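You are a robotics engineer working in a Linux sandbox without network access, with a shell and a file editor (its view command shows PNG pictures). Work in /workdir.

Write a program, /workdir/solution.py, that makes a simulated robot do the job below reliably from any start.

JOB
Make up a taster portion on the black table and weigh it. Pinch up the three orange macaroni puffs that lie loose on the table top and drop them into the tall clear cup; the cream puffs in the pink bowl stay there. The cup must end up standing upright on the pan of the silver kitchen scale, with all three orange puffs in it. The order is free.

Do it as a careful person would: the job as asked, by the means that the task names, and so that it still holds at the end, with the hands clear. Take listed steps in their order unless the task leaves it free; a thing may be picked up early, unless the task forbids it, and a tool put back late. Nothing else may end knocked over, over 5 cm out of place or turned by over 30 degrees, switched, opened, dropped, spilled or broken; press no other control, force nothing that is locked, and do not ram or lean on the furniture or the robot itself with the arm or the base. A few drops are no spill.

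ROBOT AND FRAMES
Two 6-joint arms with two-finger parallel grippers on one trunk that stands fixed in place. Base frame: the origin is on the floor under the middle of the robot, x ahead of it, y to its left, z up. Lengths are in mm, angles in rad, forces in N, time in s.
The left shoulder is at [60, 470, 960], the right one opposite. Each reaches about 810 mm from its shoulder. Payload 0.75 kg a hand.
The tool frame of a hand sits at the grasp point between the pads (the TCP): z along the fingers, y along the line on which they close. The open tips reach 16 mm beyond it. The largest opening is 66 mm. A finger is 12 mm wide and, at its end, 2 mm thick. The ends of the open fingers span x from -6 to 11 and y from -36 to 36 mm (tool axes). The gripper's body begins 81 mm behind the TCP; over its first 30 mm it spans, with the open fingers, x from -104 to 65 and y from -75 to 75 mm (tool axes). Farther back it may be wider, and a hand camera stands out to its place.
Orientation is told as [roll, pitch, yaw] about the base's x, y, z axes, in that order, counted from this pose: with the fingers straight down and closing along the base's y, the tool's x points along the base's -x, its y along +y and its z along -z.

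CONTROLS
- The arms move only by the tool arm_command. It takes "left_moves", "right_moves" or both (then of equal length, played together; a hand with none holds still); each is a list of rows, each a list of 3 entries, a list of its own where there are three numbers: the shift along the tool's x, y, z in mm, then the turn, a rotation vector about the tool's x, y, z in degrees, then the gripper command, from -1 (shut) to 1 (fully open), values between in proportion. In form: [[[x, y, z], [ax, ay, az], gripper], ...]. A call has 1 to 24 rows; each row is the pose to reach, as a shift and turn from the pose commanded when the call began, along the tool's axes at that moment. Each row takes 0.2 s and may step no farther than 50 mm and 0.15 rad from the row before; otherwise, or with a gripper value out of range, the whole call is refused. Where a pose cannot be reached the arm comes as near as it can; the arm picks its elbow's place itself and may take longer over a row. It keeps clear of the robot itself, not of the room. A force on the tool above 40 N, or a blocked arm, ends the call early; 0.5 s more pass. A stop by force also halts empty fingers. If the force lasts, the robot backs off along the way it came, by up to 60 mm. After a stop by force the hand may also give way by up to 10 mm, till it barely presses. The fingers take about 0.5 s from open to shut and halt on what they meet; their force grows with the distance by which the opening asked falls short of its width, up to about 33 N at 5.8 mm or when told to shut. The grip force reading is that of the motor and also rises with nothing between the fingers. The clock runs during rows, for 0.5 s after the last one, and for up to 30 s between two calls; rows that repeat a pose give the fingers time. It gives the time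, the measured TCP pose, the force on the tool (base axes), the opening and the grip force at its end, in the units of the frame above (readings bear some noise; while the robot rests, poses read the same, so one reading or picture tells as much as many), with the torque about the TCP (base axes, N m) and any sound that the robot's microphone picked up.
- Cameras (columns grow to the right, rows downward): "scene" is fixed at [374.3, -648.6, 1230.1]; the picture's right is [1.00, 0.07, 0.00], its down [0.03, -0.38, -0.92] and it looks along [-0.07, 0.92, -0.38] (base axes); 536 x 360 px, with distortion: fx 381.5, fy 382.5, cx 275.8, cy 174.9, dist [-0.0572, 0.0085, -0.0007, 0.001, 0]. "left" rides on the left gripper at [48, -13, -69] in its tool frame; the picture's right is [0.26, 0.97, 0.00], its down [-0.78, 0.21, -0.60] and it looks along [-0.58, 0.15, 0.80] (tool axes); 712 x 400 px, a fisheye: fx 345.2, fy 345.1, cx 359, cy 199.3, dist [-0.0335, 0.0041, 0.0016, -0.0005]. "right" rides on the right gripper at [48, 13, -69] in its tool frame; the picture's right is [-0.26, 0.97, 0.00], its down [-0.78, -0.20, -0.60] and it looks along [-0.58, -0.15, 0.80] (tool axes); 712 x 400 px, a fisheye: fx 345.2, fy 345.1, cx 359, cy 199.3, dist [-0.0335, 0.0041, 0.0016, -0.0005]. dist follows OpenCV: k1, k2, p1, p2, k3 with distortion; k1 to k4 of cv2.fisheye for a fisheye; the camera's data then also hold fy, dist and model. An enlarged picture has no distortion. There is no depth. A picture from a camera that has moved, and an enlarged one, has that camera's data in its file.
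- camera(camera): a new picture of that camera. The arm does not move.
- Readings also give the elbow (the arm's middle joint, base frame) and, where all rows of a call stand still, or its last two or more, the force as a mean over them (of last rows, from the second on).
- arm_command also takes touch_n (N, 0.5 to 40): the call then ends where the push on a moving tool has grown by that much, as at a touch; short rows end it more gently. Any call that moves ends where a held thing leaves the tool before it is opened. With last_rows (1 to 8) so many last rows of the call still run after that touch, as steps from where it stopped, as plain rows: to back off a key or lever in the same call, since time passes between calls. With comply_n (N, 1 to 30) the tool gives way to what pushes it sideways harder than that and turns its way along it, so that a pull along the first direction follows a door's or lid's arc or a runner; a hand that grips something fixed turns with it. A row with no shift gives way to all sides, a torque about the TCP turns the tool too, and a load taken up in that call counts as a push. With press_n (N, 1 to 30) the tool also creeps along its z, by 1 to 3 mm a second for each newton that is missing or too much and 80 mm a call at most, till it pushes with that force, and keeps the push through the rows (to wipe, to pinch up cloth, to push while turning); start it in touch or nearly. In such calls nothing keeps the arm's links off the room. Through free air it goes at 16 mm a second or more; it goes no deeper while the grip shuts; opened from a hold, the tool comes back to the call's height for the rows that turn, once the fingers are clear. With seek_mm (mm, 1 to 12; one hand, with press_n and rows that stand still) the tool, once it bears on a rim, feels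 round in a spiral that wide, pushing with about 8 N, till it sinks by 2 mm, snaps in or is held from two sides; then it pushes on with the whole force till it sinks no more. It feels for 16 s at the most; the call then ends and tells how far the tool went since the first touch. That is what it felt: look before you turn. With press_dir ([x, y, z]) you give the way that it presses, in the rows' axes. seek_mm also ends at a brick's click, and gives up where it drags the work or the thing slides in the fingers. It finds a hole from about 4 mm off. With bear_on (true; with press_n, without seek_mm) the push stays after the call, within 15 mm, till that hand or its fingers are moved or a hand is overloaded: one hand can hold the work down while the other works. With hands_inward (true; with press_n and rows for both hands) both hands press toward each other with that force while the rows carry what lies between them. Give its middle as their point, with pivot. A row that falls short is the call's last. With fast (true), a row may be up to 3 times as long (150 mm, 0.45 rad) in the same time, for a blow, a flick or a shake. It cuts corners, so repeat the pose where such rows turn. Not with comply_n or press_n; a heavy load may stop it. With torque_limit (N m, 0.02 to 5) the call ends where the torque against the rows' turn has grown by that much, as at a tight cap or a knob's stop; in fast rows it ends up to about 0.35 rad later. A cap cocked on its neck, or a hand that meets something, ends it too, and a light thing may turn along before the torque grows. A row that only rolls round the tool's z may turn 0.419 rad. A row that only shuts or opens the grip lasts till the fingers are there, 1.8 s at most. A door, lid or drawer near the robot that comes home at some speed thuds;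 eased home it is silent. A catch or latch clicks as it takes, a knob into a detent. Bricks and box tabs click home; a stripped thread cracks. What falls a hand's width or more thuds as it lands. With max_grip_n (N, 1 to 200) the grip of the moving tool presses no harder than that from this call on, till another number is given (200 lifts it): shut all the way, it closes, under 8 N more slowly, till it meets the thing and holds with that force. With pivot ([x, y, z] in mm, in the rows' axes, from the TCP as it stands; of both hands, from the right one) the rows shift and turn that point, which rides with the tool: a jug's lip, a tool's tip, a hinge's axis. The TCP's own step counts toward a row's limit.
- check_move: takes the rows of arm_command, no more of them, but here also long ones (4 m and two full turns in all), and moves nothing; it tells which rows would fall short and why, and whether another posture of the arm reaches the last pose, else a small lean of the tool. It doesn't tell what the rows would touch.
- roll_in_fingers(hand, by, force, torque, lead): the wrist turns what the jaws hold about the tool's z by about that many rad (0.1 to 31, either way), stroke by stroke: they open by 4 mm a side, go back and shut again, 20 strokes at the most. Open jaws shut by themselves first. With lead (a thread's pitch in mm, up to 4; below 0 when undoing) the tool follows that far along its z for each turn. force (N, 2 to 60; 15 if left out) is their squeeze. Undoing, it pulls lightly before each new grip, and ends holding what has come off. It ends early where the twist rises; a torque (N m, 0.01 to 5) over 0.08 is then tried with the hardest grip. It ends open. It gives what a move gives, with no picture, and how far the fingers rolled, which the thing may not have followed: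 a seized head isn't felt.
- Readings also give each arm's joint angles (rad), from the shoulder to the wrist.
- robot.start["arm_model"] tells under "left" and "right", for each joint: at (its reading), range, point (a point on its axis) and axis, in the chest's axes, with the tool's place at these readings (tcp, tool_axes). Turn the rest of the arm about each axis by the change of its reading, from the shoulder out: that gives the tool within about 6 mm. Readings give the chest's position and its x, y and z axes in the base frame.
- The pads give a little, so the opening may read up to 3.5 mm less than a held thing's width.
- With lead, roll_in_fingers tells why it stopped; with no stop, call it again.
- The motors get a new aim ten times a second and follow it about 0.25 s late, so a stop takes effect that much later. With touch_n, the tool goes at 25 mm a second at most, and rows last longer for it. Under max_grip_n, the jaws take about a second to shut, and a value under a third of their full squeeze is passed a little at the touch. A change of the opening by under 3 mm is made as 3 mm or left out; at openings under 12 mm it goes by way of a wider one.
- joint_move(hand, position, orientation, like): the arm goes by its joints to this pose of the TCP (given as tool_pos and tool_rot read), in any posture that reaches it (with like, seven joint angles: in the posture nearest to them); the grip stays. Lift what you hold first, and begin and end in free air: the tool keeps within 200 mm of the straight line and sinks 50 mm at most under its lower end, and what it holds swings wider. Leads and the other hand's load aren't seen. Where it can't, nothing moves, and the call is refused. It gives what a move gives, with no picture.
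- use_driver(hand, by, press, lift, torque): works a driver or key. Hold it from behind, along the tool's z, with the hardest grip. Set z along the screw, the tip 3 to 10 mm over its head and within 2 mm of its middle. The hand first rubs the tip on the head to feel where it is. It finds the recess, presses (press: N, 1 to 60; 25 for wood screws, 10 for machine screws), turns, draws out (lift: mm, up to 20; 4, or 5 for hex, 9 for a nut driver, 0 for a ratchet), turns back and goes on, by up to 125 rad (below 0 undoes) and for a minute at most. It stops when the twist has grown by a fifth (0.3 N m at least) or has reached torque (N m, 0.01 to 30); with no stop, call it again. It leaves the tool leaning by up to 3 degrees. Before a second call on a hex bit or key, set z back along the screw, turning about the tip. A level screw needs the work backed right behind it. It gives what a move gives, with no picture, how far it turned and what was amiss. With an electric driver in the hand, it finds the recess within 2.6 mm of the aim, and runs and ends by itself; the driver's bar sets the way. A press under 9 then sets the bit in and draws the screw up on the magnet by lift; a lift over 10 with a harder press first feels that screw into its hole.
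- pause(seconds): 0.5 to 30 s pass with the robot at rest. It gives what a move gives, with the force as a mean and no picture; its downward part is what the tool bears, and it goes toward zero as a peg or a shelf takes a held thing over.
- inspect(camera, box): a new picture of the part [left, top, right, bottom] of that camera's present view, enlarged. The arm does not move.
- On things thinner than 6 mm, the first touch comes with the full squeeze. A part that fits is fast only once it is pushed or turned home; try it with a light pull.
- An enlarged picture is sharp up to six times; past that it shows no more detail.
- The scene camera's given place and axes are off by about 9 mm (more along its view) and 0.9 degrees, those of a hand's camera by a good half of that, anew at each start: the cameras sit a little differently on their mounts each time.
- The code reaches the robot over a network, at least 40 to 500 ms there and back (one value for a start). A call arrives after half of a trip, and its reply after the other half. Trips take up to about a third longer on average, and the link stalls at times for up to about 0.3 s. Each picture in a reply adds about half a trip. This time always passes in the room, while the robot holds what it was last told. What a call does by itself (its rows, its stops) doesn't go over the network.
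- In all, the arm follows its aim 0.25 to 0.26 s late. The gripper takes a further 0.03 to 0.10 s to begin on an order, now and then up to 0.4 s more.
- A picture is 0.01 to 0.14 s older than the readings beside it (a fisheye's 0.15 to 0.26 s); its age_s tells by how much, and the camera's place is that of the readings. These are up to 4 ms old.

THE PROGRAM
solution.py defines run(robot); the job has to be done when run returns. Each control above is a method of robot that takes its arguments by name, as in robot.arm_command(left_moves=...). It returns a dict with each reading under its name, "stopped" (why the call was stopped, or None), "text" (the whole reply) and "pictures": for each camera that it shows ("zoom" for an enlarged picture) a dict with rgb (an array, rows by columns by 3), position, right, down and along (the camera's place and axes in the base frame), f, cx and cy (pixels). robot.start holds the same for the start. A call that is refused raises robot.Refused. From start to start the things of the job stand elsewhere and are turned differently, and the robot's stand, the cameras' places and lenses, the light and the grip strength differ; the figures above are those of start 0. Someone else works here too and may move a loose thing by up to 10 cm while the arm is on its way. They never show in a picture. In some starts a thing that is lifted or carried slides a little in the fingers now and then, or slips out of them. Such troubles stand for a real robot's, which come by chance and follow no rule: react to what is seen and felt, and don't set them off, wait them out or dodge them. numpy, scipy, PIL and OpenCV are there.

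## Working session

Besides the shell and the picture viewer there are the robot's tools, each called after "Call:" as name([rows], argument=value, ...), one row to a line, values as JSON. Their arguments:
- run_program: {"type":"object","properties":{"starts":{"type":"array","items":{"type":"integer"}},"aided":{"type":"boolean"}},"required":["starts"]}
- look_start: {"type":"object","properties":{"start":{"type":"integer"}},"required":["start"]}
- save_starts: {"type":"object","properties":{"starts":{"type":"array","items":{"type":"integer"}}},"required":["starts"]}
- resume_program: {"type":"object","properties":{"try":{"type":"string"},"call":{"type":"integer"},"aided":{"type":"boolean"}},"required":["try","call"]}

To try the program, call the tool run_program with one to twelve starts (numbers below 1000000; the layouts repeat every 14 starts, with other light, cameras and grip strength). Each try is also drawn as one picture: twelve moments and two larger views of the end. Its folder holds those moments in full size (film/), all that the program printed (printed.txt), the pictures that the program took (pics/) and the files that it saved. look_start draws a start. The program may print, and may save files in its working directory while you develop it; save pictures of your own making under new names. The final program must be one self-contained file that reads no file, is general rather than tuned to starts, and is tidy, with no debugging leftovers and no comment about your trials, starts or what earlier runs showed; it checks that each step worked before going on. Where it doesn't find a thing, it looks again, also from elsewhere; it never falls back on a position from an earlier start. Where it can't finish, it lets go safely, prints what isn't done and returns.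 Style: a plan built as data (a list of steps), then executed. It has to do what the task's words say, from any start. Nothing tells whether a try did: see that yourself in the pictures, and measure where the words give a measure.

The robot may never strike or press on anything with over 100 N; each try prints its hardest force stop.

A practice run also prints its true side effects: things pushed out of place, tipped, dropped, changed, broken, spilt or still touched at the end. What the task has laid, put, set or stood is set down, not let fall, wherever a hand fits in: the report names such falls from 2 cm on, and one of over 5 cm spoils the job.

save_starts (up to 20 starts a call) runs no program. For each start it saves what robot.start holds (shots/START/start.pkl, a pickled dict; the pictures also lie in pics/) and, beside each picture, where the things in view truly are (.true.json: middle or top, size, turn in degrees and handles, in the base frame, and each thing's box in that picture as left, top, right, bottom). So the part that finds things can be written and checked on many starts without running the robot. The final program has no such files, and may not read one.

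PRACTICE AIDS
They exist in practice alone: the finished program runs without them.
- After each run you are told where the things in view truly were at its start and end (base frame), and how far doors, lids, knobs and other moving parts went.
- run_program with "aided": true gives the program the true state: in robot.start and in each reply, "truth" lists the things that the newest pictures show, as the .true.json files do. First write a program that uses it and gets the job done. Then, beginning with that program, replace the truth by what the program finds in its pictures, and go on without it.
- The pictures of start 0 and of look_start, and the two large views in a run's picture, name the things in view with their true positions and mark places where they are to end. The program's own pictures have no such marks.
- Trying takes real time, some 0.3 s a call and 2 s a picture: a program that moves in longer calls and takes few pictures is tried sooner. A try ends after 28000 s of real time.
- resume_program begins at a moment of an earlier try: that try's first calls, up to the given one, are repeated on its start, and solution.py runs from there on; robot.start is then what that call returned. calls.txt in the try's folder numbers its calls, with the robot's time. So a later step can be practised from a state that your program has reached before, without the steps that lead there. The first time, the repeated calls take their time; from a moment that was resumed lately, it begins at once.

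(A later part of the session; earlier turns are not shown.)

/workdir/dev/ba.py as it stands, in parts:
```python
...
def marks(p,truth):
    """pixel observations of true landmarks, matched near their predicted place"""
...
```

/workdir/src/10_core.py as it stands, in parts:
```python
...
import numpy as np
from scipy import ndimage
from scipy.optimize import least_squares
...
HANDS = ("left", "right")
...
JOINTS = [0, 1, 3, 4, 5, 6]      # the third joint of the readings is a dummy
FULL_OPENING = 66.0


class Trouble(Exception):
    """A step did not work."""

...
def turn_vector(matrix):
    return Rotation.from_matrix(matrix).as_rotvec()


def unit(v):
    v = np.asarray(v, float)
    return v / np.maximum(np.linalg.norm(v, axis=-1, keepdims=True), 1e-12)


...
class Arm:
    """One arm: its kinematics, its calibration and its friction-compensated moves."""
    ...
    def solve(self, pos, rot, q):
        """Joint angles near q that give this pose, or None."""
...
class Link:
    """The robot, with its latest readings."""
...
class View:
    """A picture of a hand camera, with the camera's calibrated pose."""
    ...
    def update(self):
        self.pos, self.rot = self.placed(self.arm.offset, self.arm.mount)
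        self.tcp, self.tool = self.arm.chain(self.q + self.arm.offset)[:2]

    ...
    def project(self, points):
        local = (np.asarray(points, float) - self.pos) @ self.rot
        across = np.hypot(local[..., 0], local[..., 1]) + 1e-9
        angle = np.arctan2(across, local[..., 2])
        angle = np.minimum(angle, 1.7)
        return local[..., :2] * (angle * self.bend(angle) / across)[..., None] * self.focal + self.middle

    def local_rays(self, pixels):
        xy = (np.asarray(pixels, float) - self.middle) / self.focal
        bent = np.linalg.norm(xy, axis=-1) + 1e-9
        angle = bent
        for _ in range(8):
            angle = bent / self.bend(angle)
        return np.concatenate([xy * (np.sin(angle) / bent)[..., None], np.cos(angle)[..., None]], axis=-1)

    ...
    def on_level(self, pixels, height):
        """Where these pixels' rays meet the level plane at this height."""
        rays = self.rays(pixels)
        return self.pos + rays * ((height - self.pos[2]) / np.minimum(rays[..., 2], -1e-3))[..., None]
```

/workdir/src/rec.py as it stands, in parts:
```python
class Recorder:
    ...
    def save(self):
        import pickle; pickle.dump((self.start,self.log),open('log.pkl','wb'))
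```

```bash
cd /workdir; cat > src/20_calib.py <<'E'


# ---------------------------------------------------------------- calibration

def features(view):
    """Rays (camera axes) and descriptors of the picture's SIFT features."""
    grey = 255 * (view.rgb.mean(2) / 255) ** 0.6
    grey = cv2.resize(grey, None, fx=1.5, fy=1.5, interpolation=cv2.INTER_CUBIC)
    free = cv2.resize(view.free().astype(np.uint8), grey.shape[::-1], interpolation=cv2.INTER_NEAREST)
    sift = cv2.SIFT_create(2500, contrastThreshold=0.01, enable_precise_upscale=True)
    keys, words = sift.detectAndCompute(np.clip(grey, 0, 255).astype(np.uint8), free)
    if len(keys) < 2:
        return np.zeros((0, 3)), np.zeros((0, 128), np.float32)
    pixels = (np.array([key.pt for key in keys]) + 0.5) / 1.5 - 0.5
    return view.local_rays(pixels), np.sqrt(words / (words.sum(1, keepdims=True) + 1e-6))


def epipolar_miss(rays_a, rays_b, baseline):
    """The angle by which pairs of rays fail to meet."""
    na, nb = np.cross(baseline, rays_a), np.cross(baseline, rays_b)
    return (na * rays_b).sum(-1) / np.sqrt((na ** 2).sum(-1) + (nb ** 2).sum(-1) + 1e-9)


class Calibration:
    """Finds both arms' joint offsets and camera mounts from features shared by their pictures."""

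    SPREAD = np.tile(np.r_[np.radians([1.5, 1.5, 1.5, 3, 3, 3]), 3.5, 3.5, 3.5, np.radians([0.35] * 3)], 2)
    WOBBLE = np.r_[0.4, 0.4, 0.4, np.radians([0.08] * 3)]

    def __init__(self, arms):
        self.arms, self.views, self.features, self.matches = arms, [], [], []
        self.fitted = False

    def add(self, view):
        rays, words = features(view)
        for i, (other, (other_rays, other_words)) in enumerate(zip(self.views, self.features)):
            baseline = view.pos - other.pos
            if np.linalg.norm(baseline) < 25 or min(len(rays), len(other_rays)) < 20:
                continue
            likeness = words @ other_words.T
            best = likeness.argmax(1)
            distance = np.sqrt(np.maximum(2 - 2 * np.partition(likeness, -2, axis=1)[:, -2:], 0))
            a, b = other_rays[best] @ other.rot.T, rays @ view.rot.T
            good = ((distance[:, 1] < 0.8 * distance[:, 0]) & (likeness.argmax(0)[best] == np.arange(len(best)))
                    & (np.abs(epipolar_miss(a, b, unit(baseline))) < (0.02 if self.fitted else 0.16))
                    & (np.linalg.norm(other_rays[best] - rays, axis=1) > 0.01))
            if good.sum() >= 10:
                self.matches.append((i, len(self.views), best[good], np.flatnonzero(good)))
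        self.views.append(view)
        self.features.append((rays, words))

    def poses(self, values):
        by_hand = dict(zip(HANDS, values.reshape(2, 2, 6)))
        placed = [view.placed(*by_hand[view.arm.hand]) for view in self.views]
        return np.array([p for p, _ in placed]), np.array([r for _, r in placed])

    def fit(self):
        """Adjust the arms' calibration; gives the number of feature pairs that agree with it."""
        if not self.matches:
            return 0
        first = np.concatenate([np.full(len(a), i) for i, _, a, _ in self.matches])
        second = np.concatenate([np.full(len(b), j) for _, j, _, b in self.matches])
        rays_a = np.concatenate([self.features[i][0][a] for i, _, a, _ in self.matches])
        rays_b = np.concatenate([self.features[j][0][b] for _, j, _, b in self.matches])
        count = len(self.views)
        values = np.concatenate([np.r_[self.arms[h].offset, self.arms[h].mount] for h in HANDS])
        wobble = np.zeros((count, 6))
        prior = np.r_[self.SPREAD, np.tile(self.WOBBLE, count)] ** -2.0
        widths = [2, 1, 0.7, 0.7] if self.fitted else [30, 20, 12, 8, 5, 3, 2, 1.5, 1, 0.7, 0.7, 0.7, 0.7]
        for stage, width in enumerate(np.array(widths) / 345):
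            pos, rot = self.poses(values)
            effect = np.zeros((count, 6, len(prior)))
            for k, nudge in enumerate(np.diag(self.SPREAD * 1e-3)):
                p, r = self.poses(values + nudge)
                effect[:, :, k] = np.c_[p - pos, turn_vector(r @ rot.transpose(0, 2, 1))] / nudge[k]
            if width < 2.5 / 345:
                effect[:, :, 24:] = np.eye(6 * count).reshape(count, 6, -1)
            pos, rot = pos + wobble[:, :3], Rotation.from_rotvec(wobble[:, 3:]).as_matrix() @ rot
            a, b = np.einsum("nij,nj->ni", rot[first], rays_a), np.einsum("nij,nj->ni", rot[second], rays_b)
            baseline = pos[second] - pos[first]
            along = unit(baseline)
            miss = epipolar_miss(a, b, along)
            size = np.sqrt((np.cross(along, a) ** 2).sum(1) + (np.cross(along, b) ** 2).sum(1) + 1e-9)[:, None]
            normal = np.cross(a, b)
            by_shift = (normal - along * (normal * along).sum(1, keepdims=True)) / size
            by_shift /= np.linalg.norm(baseline, axis=1, keepdims=True)
            slopes = np.c_[-by_shift, np.cross(a, np.cross(b, along)) / size,
                           by_shift, np.cross(b, np.cross(along, a)) / size]
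            weight = 1 / (1 + (miss / width) ** 2) ** 2 / (1.5 * width) ** 2
            columns = np.c_[6 * first[:, None] + np.arange(6), 6 * second[:, None] + np.arange(6)]
            jac = sparse.csr_matrix((slopes.ravel(), columns.ravel(), 12 * np.arange(len(miss) + 1)),
                                    shape=(len(miss), 6 * count))
            effect = effect.reshape(6 * count, -1)
            hessian = effect.T @ (jac.T @ jac.multiply(weight[:, None])).toarray() @ effect + np.diag(prior)
            gradient = effect.T @ (jac.T @ (weight * miss)) + prior * np.r_[values, wobble.ravel()]
            step = np.linalg.solve(hessian, -gradient)
            values, wobble = values + step[:24], wobble + step[24:].reshape(count, 6)
        self.sd=np.sqrt(np.diag(np.linalg.inv(hessian)))[:24]; self.wobble=wobble; self.miss=miss
        for hand, (offset, mount) in zip(HANDS, values.reshape(2, 2, 6)):
            self.arms[hand].offset, self.arms[hand].mount = offset, mount
        for view in self.views:
            view.update()
        self.fitted = True
        return int((np.abs(miss) < 1 / 345).sum())
E
python3 - <<'E'
s=open('/workdir/src/10_core.py').read()
s=s.replace("from scipy import ndimage","from scipy import ndimage, sparse")
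s+='''
    def free(self, margin=3.0):
        """Mask of the pixels that neither the fingers nor the lens's border hide."""
        rows, columns = self.rgb.shape[:2]
        grid = np.stack(np.meshgrid(np.arange(columns), np.arange(rows)), -1)
        mask = (np.linalg.norm((grid - self.middle) / self.focal, axis=-1) < 1.02).astype(np.uint8)
        for side in (-1, 1):
            outline = [self.project(self.tcp + np.array(
                [[x, side * (self.opening / 2 + y), z] for x in (back - margin, front + margin)
                 for y in (-margin, thick + margin)]) @ self.tool.T) for z, back, front, thick in FINGER_SECTIONS]
            for near, far in zip(outline, outline[1:]):
                cv2.fillConvexPoly(mask, cv2.convexHull(np.r_[near, far].round().astype(np.int32)), 0)
        return mask > 0
'''
s=s.replace("FULL_OPENING = 66.0\n","""FULL_OPENING = 66.0
# A finger's cross-sections in tool axes: z, least and greatest x, thickness.
FINGER_SECTIONS = [(18, -4, 9, 2), (0, -10, 14, 7), (-20, -17, 21, 13), (-40, -24, 28, 19), (-55, -30, 33, 24),
                   (-70, -30, 33, 24), (-85, -30, 33, 24)]
""")
open('/workdir/src/10_core.py','w').write(s)
E
cat > dev/lib.py <<'E'
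import pickle,sys,glob,time,types,numpy as np,cv2
from PIL import Image
np.set_printoptions(precision=2,suppress=True,linewidth=220)
S=types.ModuleType('S'); exec(compile(''.join(open(f).read() for f in sorted(glob.glob('/workdir/src/[0-9]*.py'))),'/workdir/all.py','exec'),S.__dict__)
open('/workdir/all.py','w').write(''.join(open(f).read() for f in sorted(glob.glob('/workdir/src/[0-9]*.py'))))
def load(run):
    st,log=pickle.load(open(f'/workdir/runs/{run}/log.pkl','rb'))
    link=S.Link(types.SimpleNamespace(start=st)); arms={h:S.Arm(link,h) for h in S.HANDS}
    views=[S.View(arms[h],st['pictures'][h]) for h in S.HANDS]
    for v in views: v.truth=st.get('truth'); v.call=0
    for n,(name,kw,r) in enumerate(log):
        link.state.update(r)
        if name=='camera' and kw['camera'] in arms:
            views.append(S.View(arms[kw['camera']],r['pictures'][kw['camera']])); views[-1].truth=r.get('truth'); views[-1].call=n+1
    return st,log,arms,views
def sheet(ims,n,path='/tmp/a.png',scale=1):
    h,w=ims[0].shape[:2]; M=np.zeros((h*((len(ims)+n-1)//n),w*n,3),np.uint8)
    for i,m in enumerate(ims):
        if m.ndim==2: m=np.dstack([m]*3)
        M[h*(i//n):h*(i//n)+m.shape[0],w*(i%n):w*(i%n)+m.shape[1]]=np.clip(m,0,255)
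    if scale!=1: M=cv2.resize(M,None,fx=scale,fy=scale,interpolation=cv2.INTER_AREA if scale<1 else cv2.INTER_CUBIC)
    Image.fromarray(M).save(path)
E
cat > dev/c1.py <<'E'
from lib import *
from ba import marks
ims=[]
for run in sys.argv[1:]:
    st,log,arms,views=load(run)
    t=time.time(); C=S.Calibration(arms)
    for v in views:
        if v.tcp[2]>950: C.add(v)
    t1=time.time(); n=C.fit()
    print(run,'pairs',len(C.matches),'matches',len(C.miss),'inl',n,'t',round(t1-t,1),round(time.time()-t1,1),'wob',np.r_[C.wobble[:,:3].std(0),np.degrees(C.wobble[:,3:].std(0))])
    k=np.r_[[57.3]*6,1,1,1,[57.3]*3]
    for i,h in enumerate(S.HANDS): print('  ',h,np.r_[arms[h].offset,arms[h].mount]*k,'sd',C.sd[12*i:12*i+12]*k)
    E={}
    for v in views:
        v.update(); p=dict(v.picture,position=v.pos,right=v.rot[:,0],down=v.rot[:,1],along=v.rot[:,2])
        for X,u in marks(p,st['truth']): E.setdefault((v.arm.hand,bool(v.tcp[2]>950)),[]).append((v.on_level(u,728)-X)[:2])
        if v.tcp[2]<950 and v.opening>60:
            im=v.rgb.copy(); cs,_=cv2.findContours(v.free(0).astype(np.uint8),cv2.RETR_LIST,cv2.CHAIN_APPROX_NONE); cv2.drawContours(im,cs,-1,(0,255,0),1); ims.append(im)
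    for k,e in E.items(): print('  ',k,len(e),np.median(e,0),np.std(e,0))
sheet(ims[:6],2)
E
cd dev; python3 c1.py 006_start{2,6,8,12}
```

```text
006_start2 pairs 127 matches 4823 inl 3016 t 4.8 0.6 wob [0.07 0.06 0.07 0.01 0.01 0.02]
   left [ 0.24  0.18 -0.15 -2.22  2.19  2.62 -3.89  2.84 12.45 -0.5  -0.01 -0.05] sd [0.08 0.17 0.22 0.1  0.15 0.36 0.51 0.45 0.74 0.05 0.06 0.35]
   right [ 0.88  0.02 -0.29 -0.68 -0.51  2.42 -3.53 -0.09 -3.64 -0.05  0.16  0.03] sd [0.08 0.18 0.24 0.09 0.17 0.36 0.55 0.48 0.76 0.06 0.06 0.35]
   ('left', True) 12 [0.56 1.71] [1.08 0.85]
   ('right', True) 12 [0.48 3.39] [ 8.98 12.  ]
   ('left', False) 1 [2.04 0.82] [0. 0.]
006_start6 pairs 127 matches 4316 inl 2610 t 4.5 0.6 wob [0.06 0.05 0.07 0.02 0.02 0.02]
   left [ 0.68  0.2   0.16 -1.85 -1.38  3.23  4.86 -2.21 -6.42 -0.32 -0.12 -0.04] sd [0.08 0.17 0.22 0.1  0.15 0.36 0.53 0.52 0.79 0.05 0.06 0.35]
   right [-0.08  0.34 -0.27  0.03 -0.05  0.73  3.72  4.41 -0.94  0.44 -0.03 -0.02] sd [0.08 0.17 0.24 0.1  0.17 0.36 0.51 0.51 0.76 0.06 0.06 0.35]
   ('left', True) 7 [1.77 0.26] [0.72 0.72]
   ('left', False) 2 [2.65 1.99] [0.1  0.45]
   ('right', True) 5 [ 1.1  -0.41] [0.29 0.4 ]
006_start8 pairs 124 matches 4017 inl 2551 t 4.0 0.6 wob [0.06 0.08 0.07 0.02 0.02 0.02]
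   left [ -1.08   0.08   0.27   3.04  -0.31   0.27   3.1   -0.13 -11.44  -0.08  -0.43  -0.01] sd [0.09 0.19 0.23 0.11 0.16 0.36 0.5  0.49 0.82 0.05 0.06 0.35]
   right [ 0.31  0.12  0.3  -0.61 -0.71 -1.79  7.13  0.23 -5.9   0.46 -0.19 -0.01] sd [0.08 0.21 0.28 0.12 0.2  0.36 0.58 0.58 0.86 0.07 0.07 0.35]
   ('left', True) 13 [-1.16 -0.2 ] [0.65 0.69]
   ('right', True) 9 [-0.79 -0.79] [1.   0.38]
   ('left', False) 1 [0.7  6.74] [0. 0.]
   ('right', False) 2 [2.04 0.88] [0.21 0.01]
006_start12 pairs 130 matches 5372 inl 3528 t 4.1 0.6 wob [0.05 0.07 0.06 0.02 0.02 0.01]
   left [ 0.91  0.13 -0.4  -1.8  -0.74 -1.06  0.35 -0.47  0.84 -0.01 -0.33  0.02] sd [0.09 0.16 0.21 0.1  0.15 0.35 0.46 0.43 0.78 0.05 0.06 0.35]
   right [-1.34 -0.62  0.54  2.9   0.14  3.51  7.27 -0.07 -9.69 -0.   -0.47  0.06] sd [0.07 0.21 0.26 0.1  0.17 0.36 0.52 0.55 0.78 0.06 0.06 0.35]
   ('left', True) 14 [ 2.02 -3.07] [1.16 0.55]
   ('right', True) 6 [ 1.64 -2.1 ] [0.34 0.41]
   ('left', False) 1 [ 2.78 -4.44] [0. 0.]
```

View /tmp/a.png

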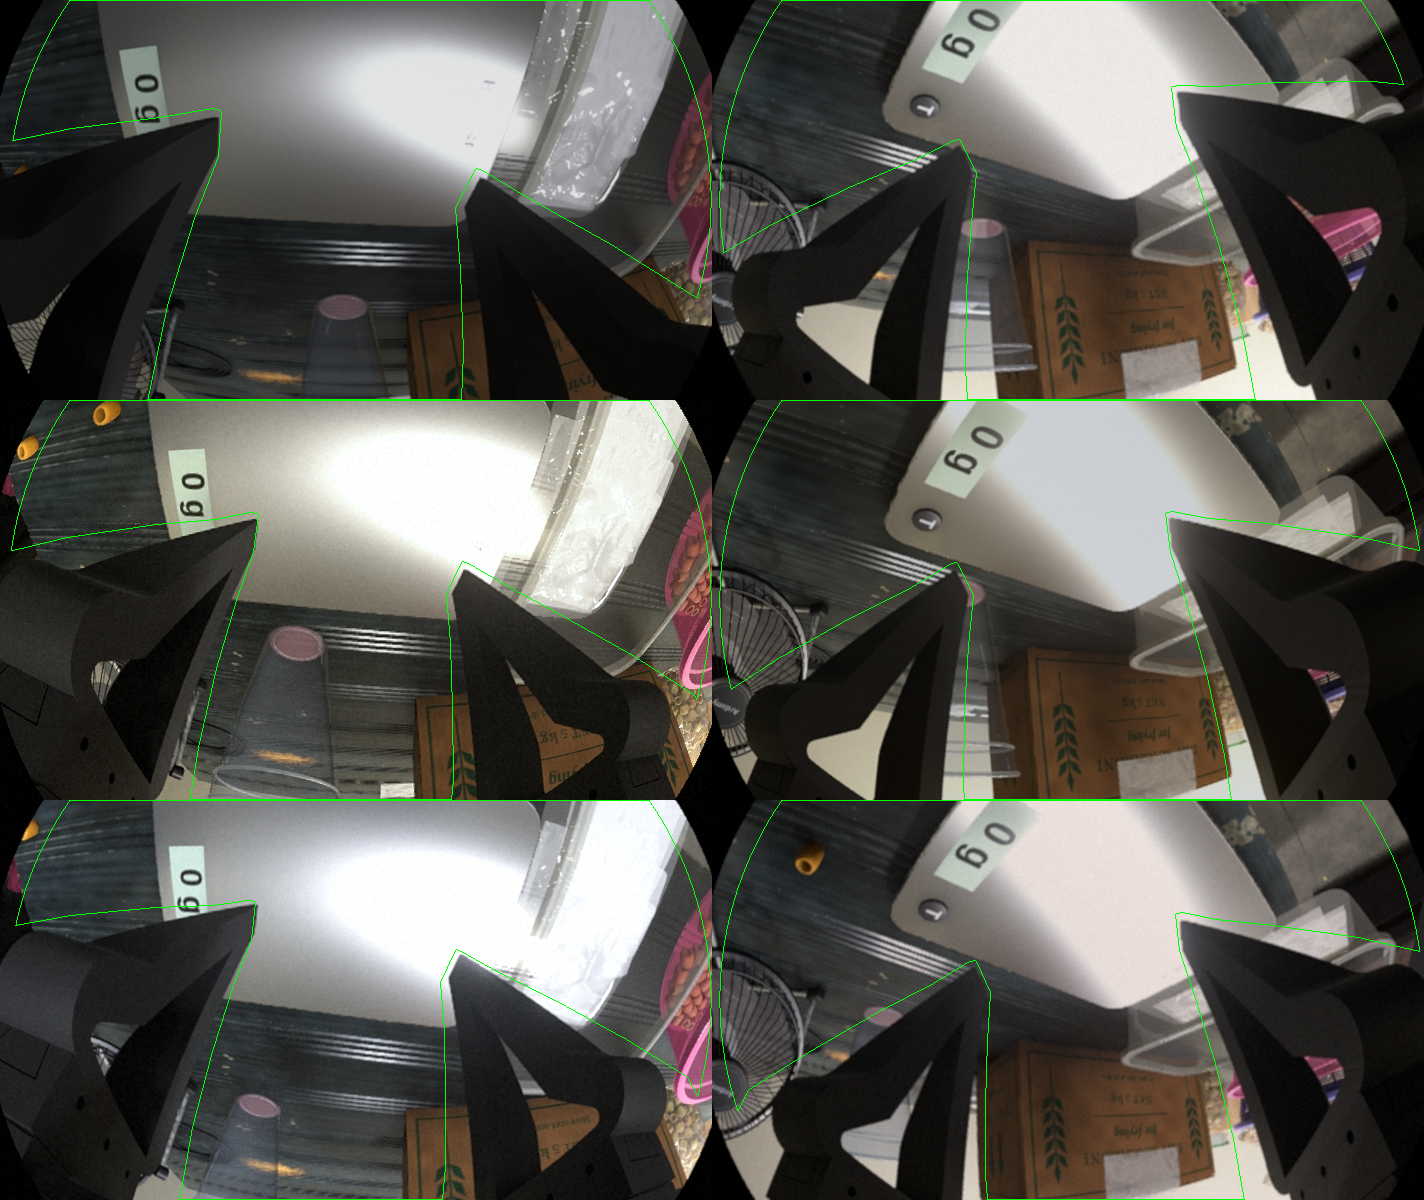

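```bash
cd /workdir; sed -i 's/3.5, 3.5, 3.5, np.radians/5, 4, 8, np.radians/' src/20_calib.py; cat >> dev/lib.py <<'E'
def calibrated(run,zmin=950):
    st,log,arms,views=load(run); C=S.Calibration(arms)
    for v in views:
        if v.tcp[2]>zmin: C.add(v)
    C.fit()
    for v in views: v.update()
    return st,log,arms,views,C
def sample(v,P):
    uv=v.project(P).astype(np.float32); return cv2.remap(v.rgb,uv[...,0],uv[...,1],cv2.INTER_LINEAR), cv2.remap(v.free().astype(np.uint8),uv[...,0],uv[...,1],cv2.INTER_NEAREST)>0
E
cat > dev/c2.py <<'E'
from lib import *
ims=[];orth=[]
for run in sys.argv[1:]:
    st,log,arms,views,C=calibrated(run)
    for v in views:
        if v.tcp[2]<950 and v.opening>60 and len(ims)<6:
            side=1 if v.arm.hand=='left' else -1
            x,z=np.meshgrid(np.arange(-25,25,.2),np.arange(25,-55,-.2)); P=v.tcp+np.stack([x,0*x+side*v.opening/2,z],-1)@v.tool.T
            im=(255*(sample(v,P)[0]/255)**.5).astype(np.uint8)
            for k in range(-20,25,10): im[::3,int((k+25)*5)]=(255,0,0) if k else (0,255,0)
            for k in list(range(-50,25,10))+[16]: im[int((25-k)*5),::3]=(255,0,0) if k else (0,255,0)
            ims.append(im)
    y,x=np.meshgrid(np.arange(420,-330,-1.),np.arange(750,200,-1.))
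    A=[sample(v,np.stack([x,y,0*x+738],-1)) for v in C.views]
    B=np.array([np.where(m[...,None],a,np.nan) for a,m in A],np.float32); orth.append(np.nan_to_num(np.nanmedian(B,0)))
sheet(ims,6,'/tmp/b.png'); sheet(orth,2)
a=Image.open('/tmp/a.png');b=Image.open('/tmp/b.png');M=Image.new('RGB',(1500,a.size[1]+400));M.paste(b,(0,0));M.paste(a,(0,400));M.save('/tmp/a.png')
E
cd dev; python3 c2.py 006_start{2,6,8,12} 2>/dev/null
```

```text
(no output)
```

View /tmp/a.png

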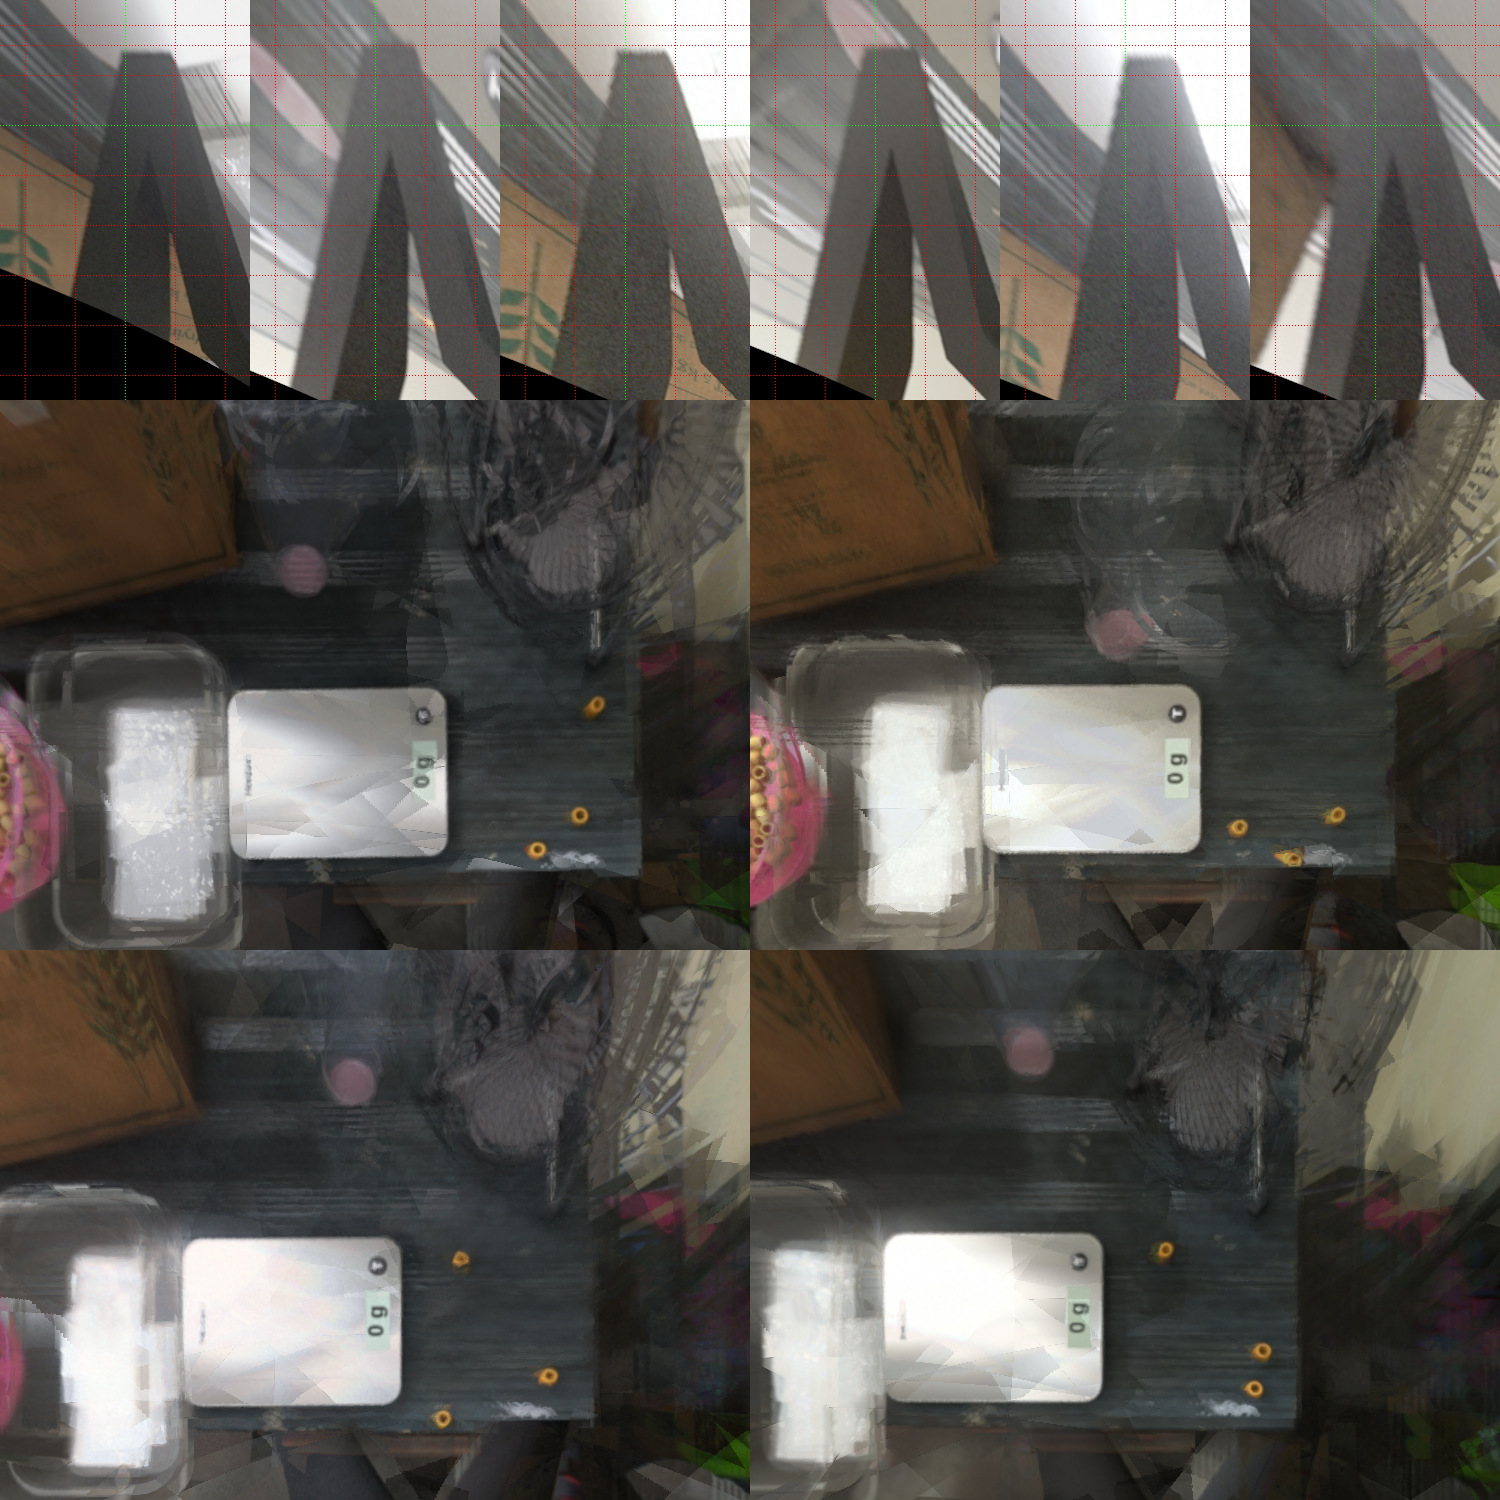

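```bash
cd /workdir; cat > dev/c3.py <<'E'
from lib import *
def sweep(views,x0=150,x1=800,y0=-350,y1=500,cell=1.5,levels=np.arange(704,990,3.)):
    ys,xs=np.arange(y0,y1,cell),np.arange(x0,x1,cell); shape=(len(ys),len(xs))
    flats=[]
    for v in views:
        # rectified picture: tangent coordinates, looking straight down
        F=230.; half=520
        u,w=np.meshgrid(np.arange(-half,half),np.arange(-half,half))
        P=v.pos+np.stack([u/F,w/F,-np.ones(u.shape)],-1)*100
        uv=v.project(P).astype(np.float32)
        g=cv2.remap(np.log(cv2.GaussianBlur(v.rgb.mean(2).astype(np.float32),(0,0),0.6)+12),uv[...,0],uv[...,1],cv2.INTER_LINEAR,borderMode=cv2.BORDER_REPLICATE)
        m=cv2.erode(cv2.remap(v.free().astype(np.uint8),uv[...,0],uv[...,1],cv2.INTER_NEAREST),np.ones((5,5))).astype(np.float32)
        d=cv2.GaussianBlur(g,(0,0),0.8)-cv2.GaussianBlur(g,(0,0),2.5)
        d=d/np.sqrt(cv2.GaussianBlur(d*d,(0,0),4)+0.015**2)*m
        flats.append((v,np.dstack([d,m]),F,half))
    vol=[]
    for z in levels:
        s=np.zeros(shape,np.float32);s2=s.copy();n=s.copy()
        for v,im,F,half in flats:
            h=v.pos[2]-z
            if h<60: continue
            k=F/h; A=np.array([[k*cell,0,half+k*(x0-v.pos[0])],[0,k*cell,half+k*(y0-v.pos[1])]])
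            w=cv2.warpAffine(im,A,shape[::-1],flags=cv2.INTER_LINEAR|cv2.WARP_INVERSE_MAP)
            d=w[...,0];s+=d;s2+=d*d;n+=w[...,1]
        b=lambda a:cv2.GaussianBlur(a,(0,0),3)
        n=b(n); vol.append((b(s*s-s2)/np.maximum(n*(n-1),1)*(n>2.5)*np.sqrt(np.minimum(n,9)/9))[::2,::2])
    return np.array(vol),levels
if __name__=='__main__':
  ims=[]
  for run in sys.argv[1:]:
    st,log,arms,views,C=calibrated(run); t=time.time()
    vol,L=sweep(C.views); print(time.time()-t, L[np.argsort(-(vol>0.15).sum((1,2)))[:5]])
    z=L[vol.argmax(0)]; b=vol.max(0)
    im=cv2.applyColorMap(np.clip((z-704)/230*255,0,255).astype(np.uint8),cv2.COLORMAP_TURBO)[...,::-1]
    for th in (0.12,0.2): ims.append(np.transpose(im*(b>th)[...,None],(1,0,2))[::-1,::-1])
  sheet(ims,2,scale=2)
E
cd dev; python3 c3.py 006_start{2,6,8}
```

```text
4.4891016483306885 [722. 725. 719. 728. 731.]
4.485865831375122 [719. 722. 716. 725. 713.]
4.3407816886901855 [719. 722. 716. 725. 713.]
```

View /tmp/a.png

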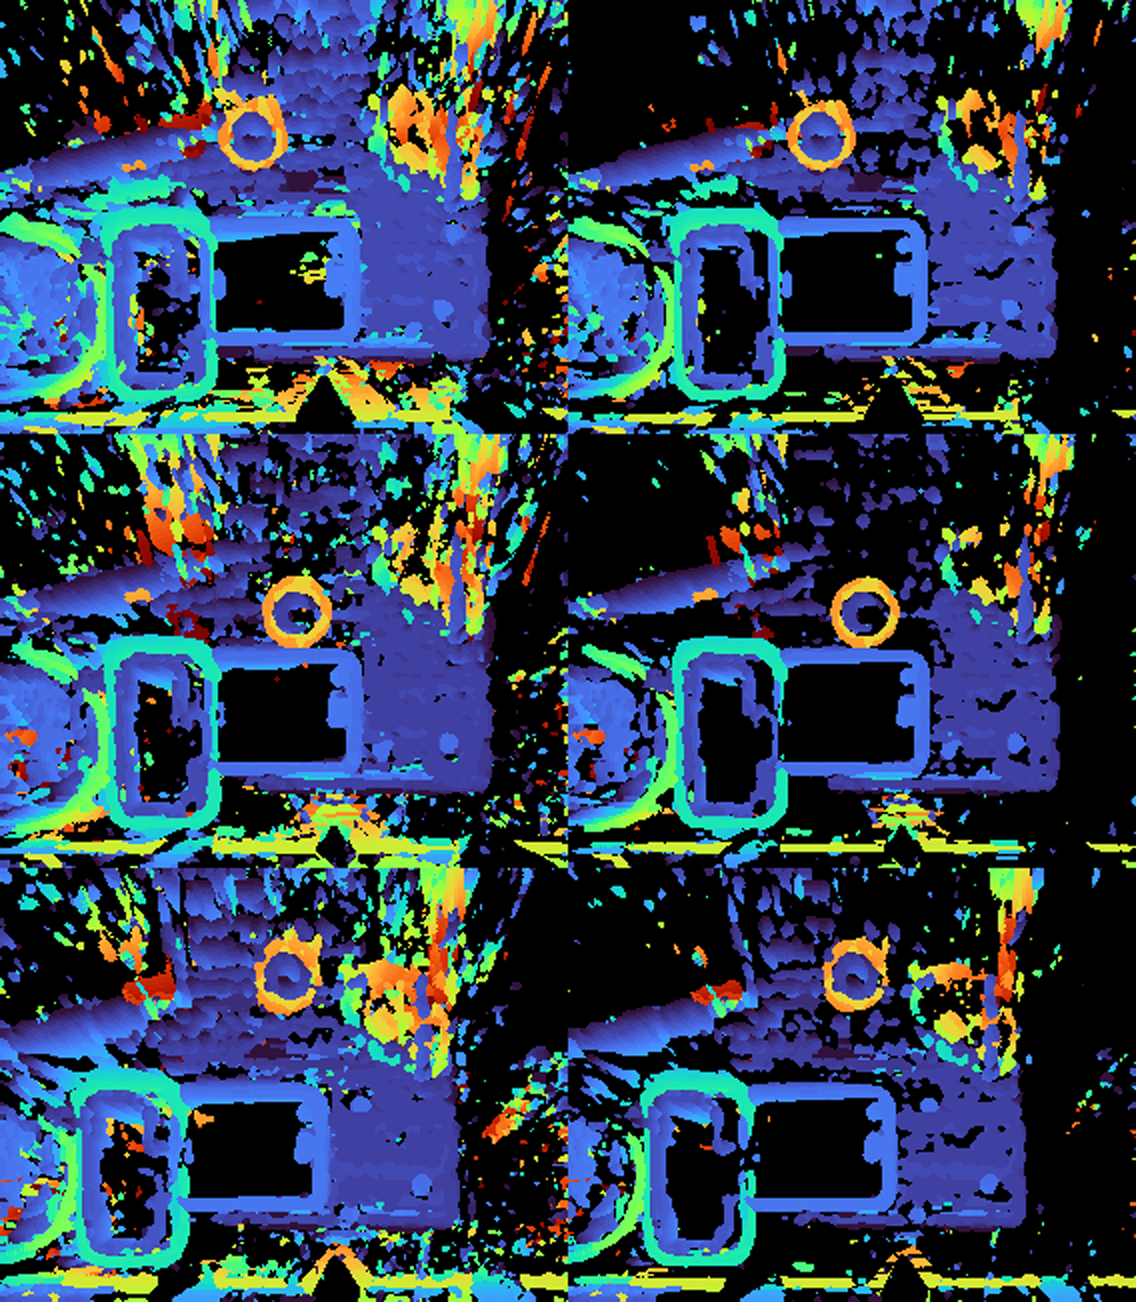

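```bash
cd /workdir; cat > dev/c4.py <<'E'
from lib import *
from scipy.optimize import minimize
from scipy import ndimage
for run in sys.argv[1:]:
    st,log,arms,views,C=calibrated(run)
    cup=[t for t in st['truth'] if t['name']=='clear cup'][0]['centre']
    R=[]
    for v in C.views:
        g=np.log(v.rgb.astype(np.float32).mean(2)+20); r=cv2.GaussianBlur(g,(0,0),1)-cv2.GaussianBlur(g,(0,0),3.5)
        c=cv2.GaussianBlur(v.rgb.astype(np.float32),(0,0),.7); pink=(c[...,0]-c[...,1])/(c[...,0]+c[...,1]+20)
        R.append((v,np.clip(r,-.3,.3)*v.free(),pink*v.free()))
    a=np.linspace(0,2*np.pi,90,endpoint=False)
    def sc(x,k=1):
        P=np.c_[x[0]+x[3]*np.cos(a),x[1]+x[3]*np.sin(a),0*a+x[2]]
        return np.mean([ndimage.map_coordinates(r[k],r[0].project(P).T[::-1],order=1) for r in R])
    out=[]
    for z,rad in((869,42),(853,40)):
        best=min((minimize(lambda x:-sc(x),[cup[0],cup[1],z+dz,rad],method='Nelder-Mead',options=dict(initial_simplex=np.array([cup[0],cup[1],z+dz,rad])+np.r_[np.zeros((1,4)),np.eye(4)*1.5],xatol=.05)) for dz in(-3,0,3)),key=lambda f:f.fun)
        out.append(np.r_[best.x-[cup[0],cup[1],720,0],-best.fun])
    f=minimize(lambda x:-(sc(x-[0,0,0,1.5],2)-sc(x+[0,0,0,1.5],2)),[cup[0],cup[1],722,23],method='Nelder-Mead',options=dict(initial_simplex=np.array([cup[0],cup[1],722,23])+np.r_[np.zeros((1,4)),np.eye(4)*1.5],xatol=.05))
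    print(run,*out,f.x-[cup[0],cup[1],720,0],-f.fun)
E
cd dev; python3 c4.py 006_start{2,6,8,12}
```

```text
006_start2 [ -3.76   5.44 151.4   44.26   0.07] [ -3.68   5.35 131.34  42.37   0.07] [-3.75  5.08  3.07 26.3 ] 0.017515020444989204
006_start6 [  2.31  -0.3  148.24  44.4    0.09] [  2.22  -0.49 127.8   42.46   0.1 ] [ 1.52 -0.43  0.14 25.64] 0.020264772698283195
006_start8 [ -0.18  -0.62 147.69  44.12   0.07] [ -0.38  -0.89 127.55  42.29   0.06] [-2.08 -0.73  0.33 25.99] 0.01773209124803543
006_start12 [  1.65  -3.38 152.38  44.22   0.04] [  1.98  -3.55 131.98  42.34   0.03] [ 2.37 -4.03  2.63 26.25] 0.014809014275670052
```

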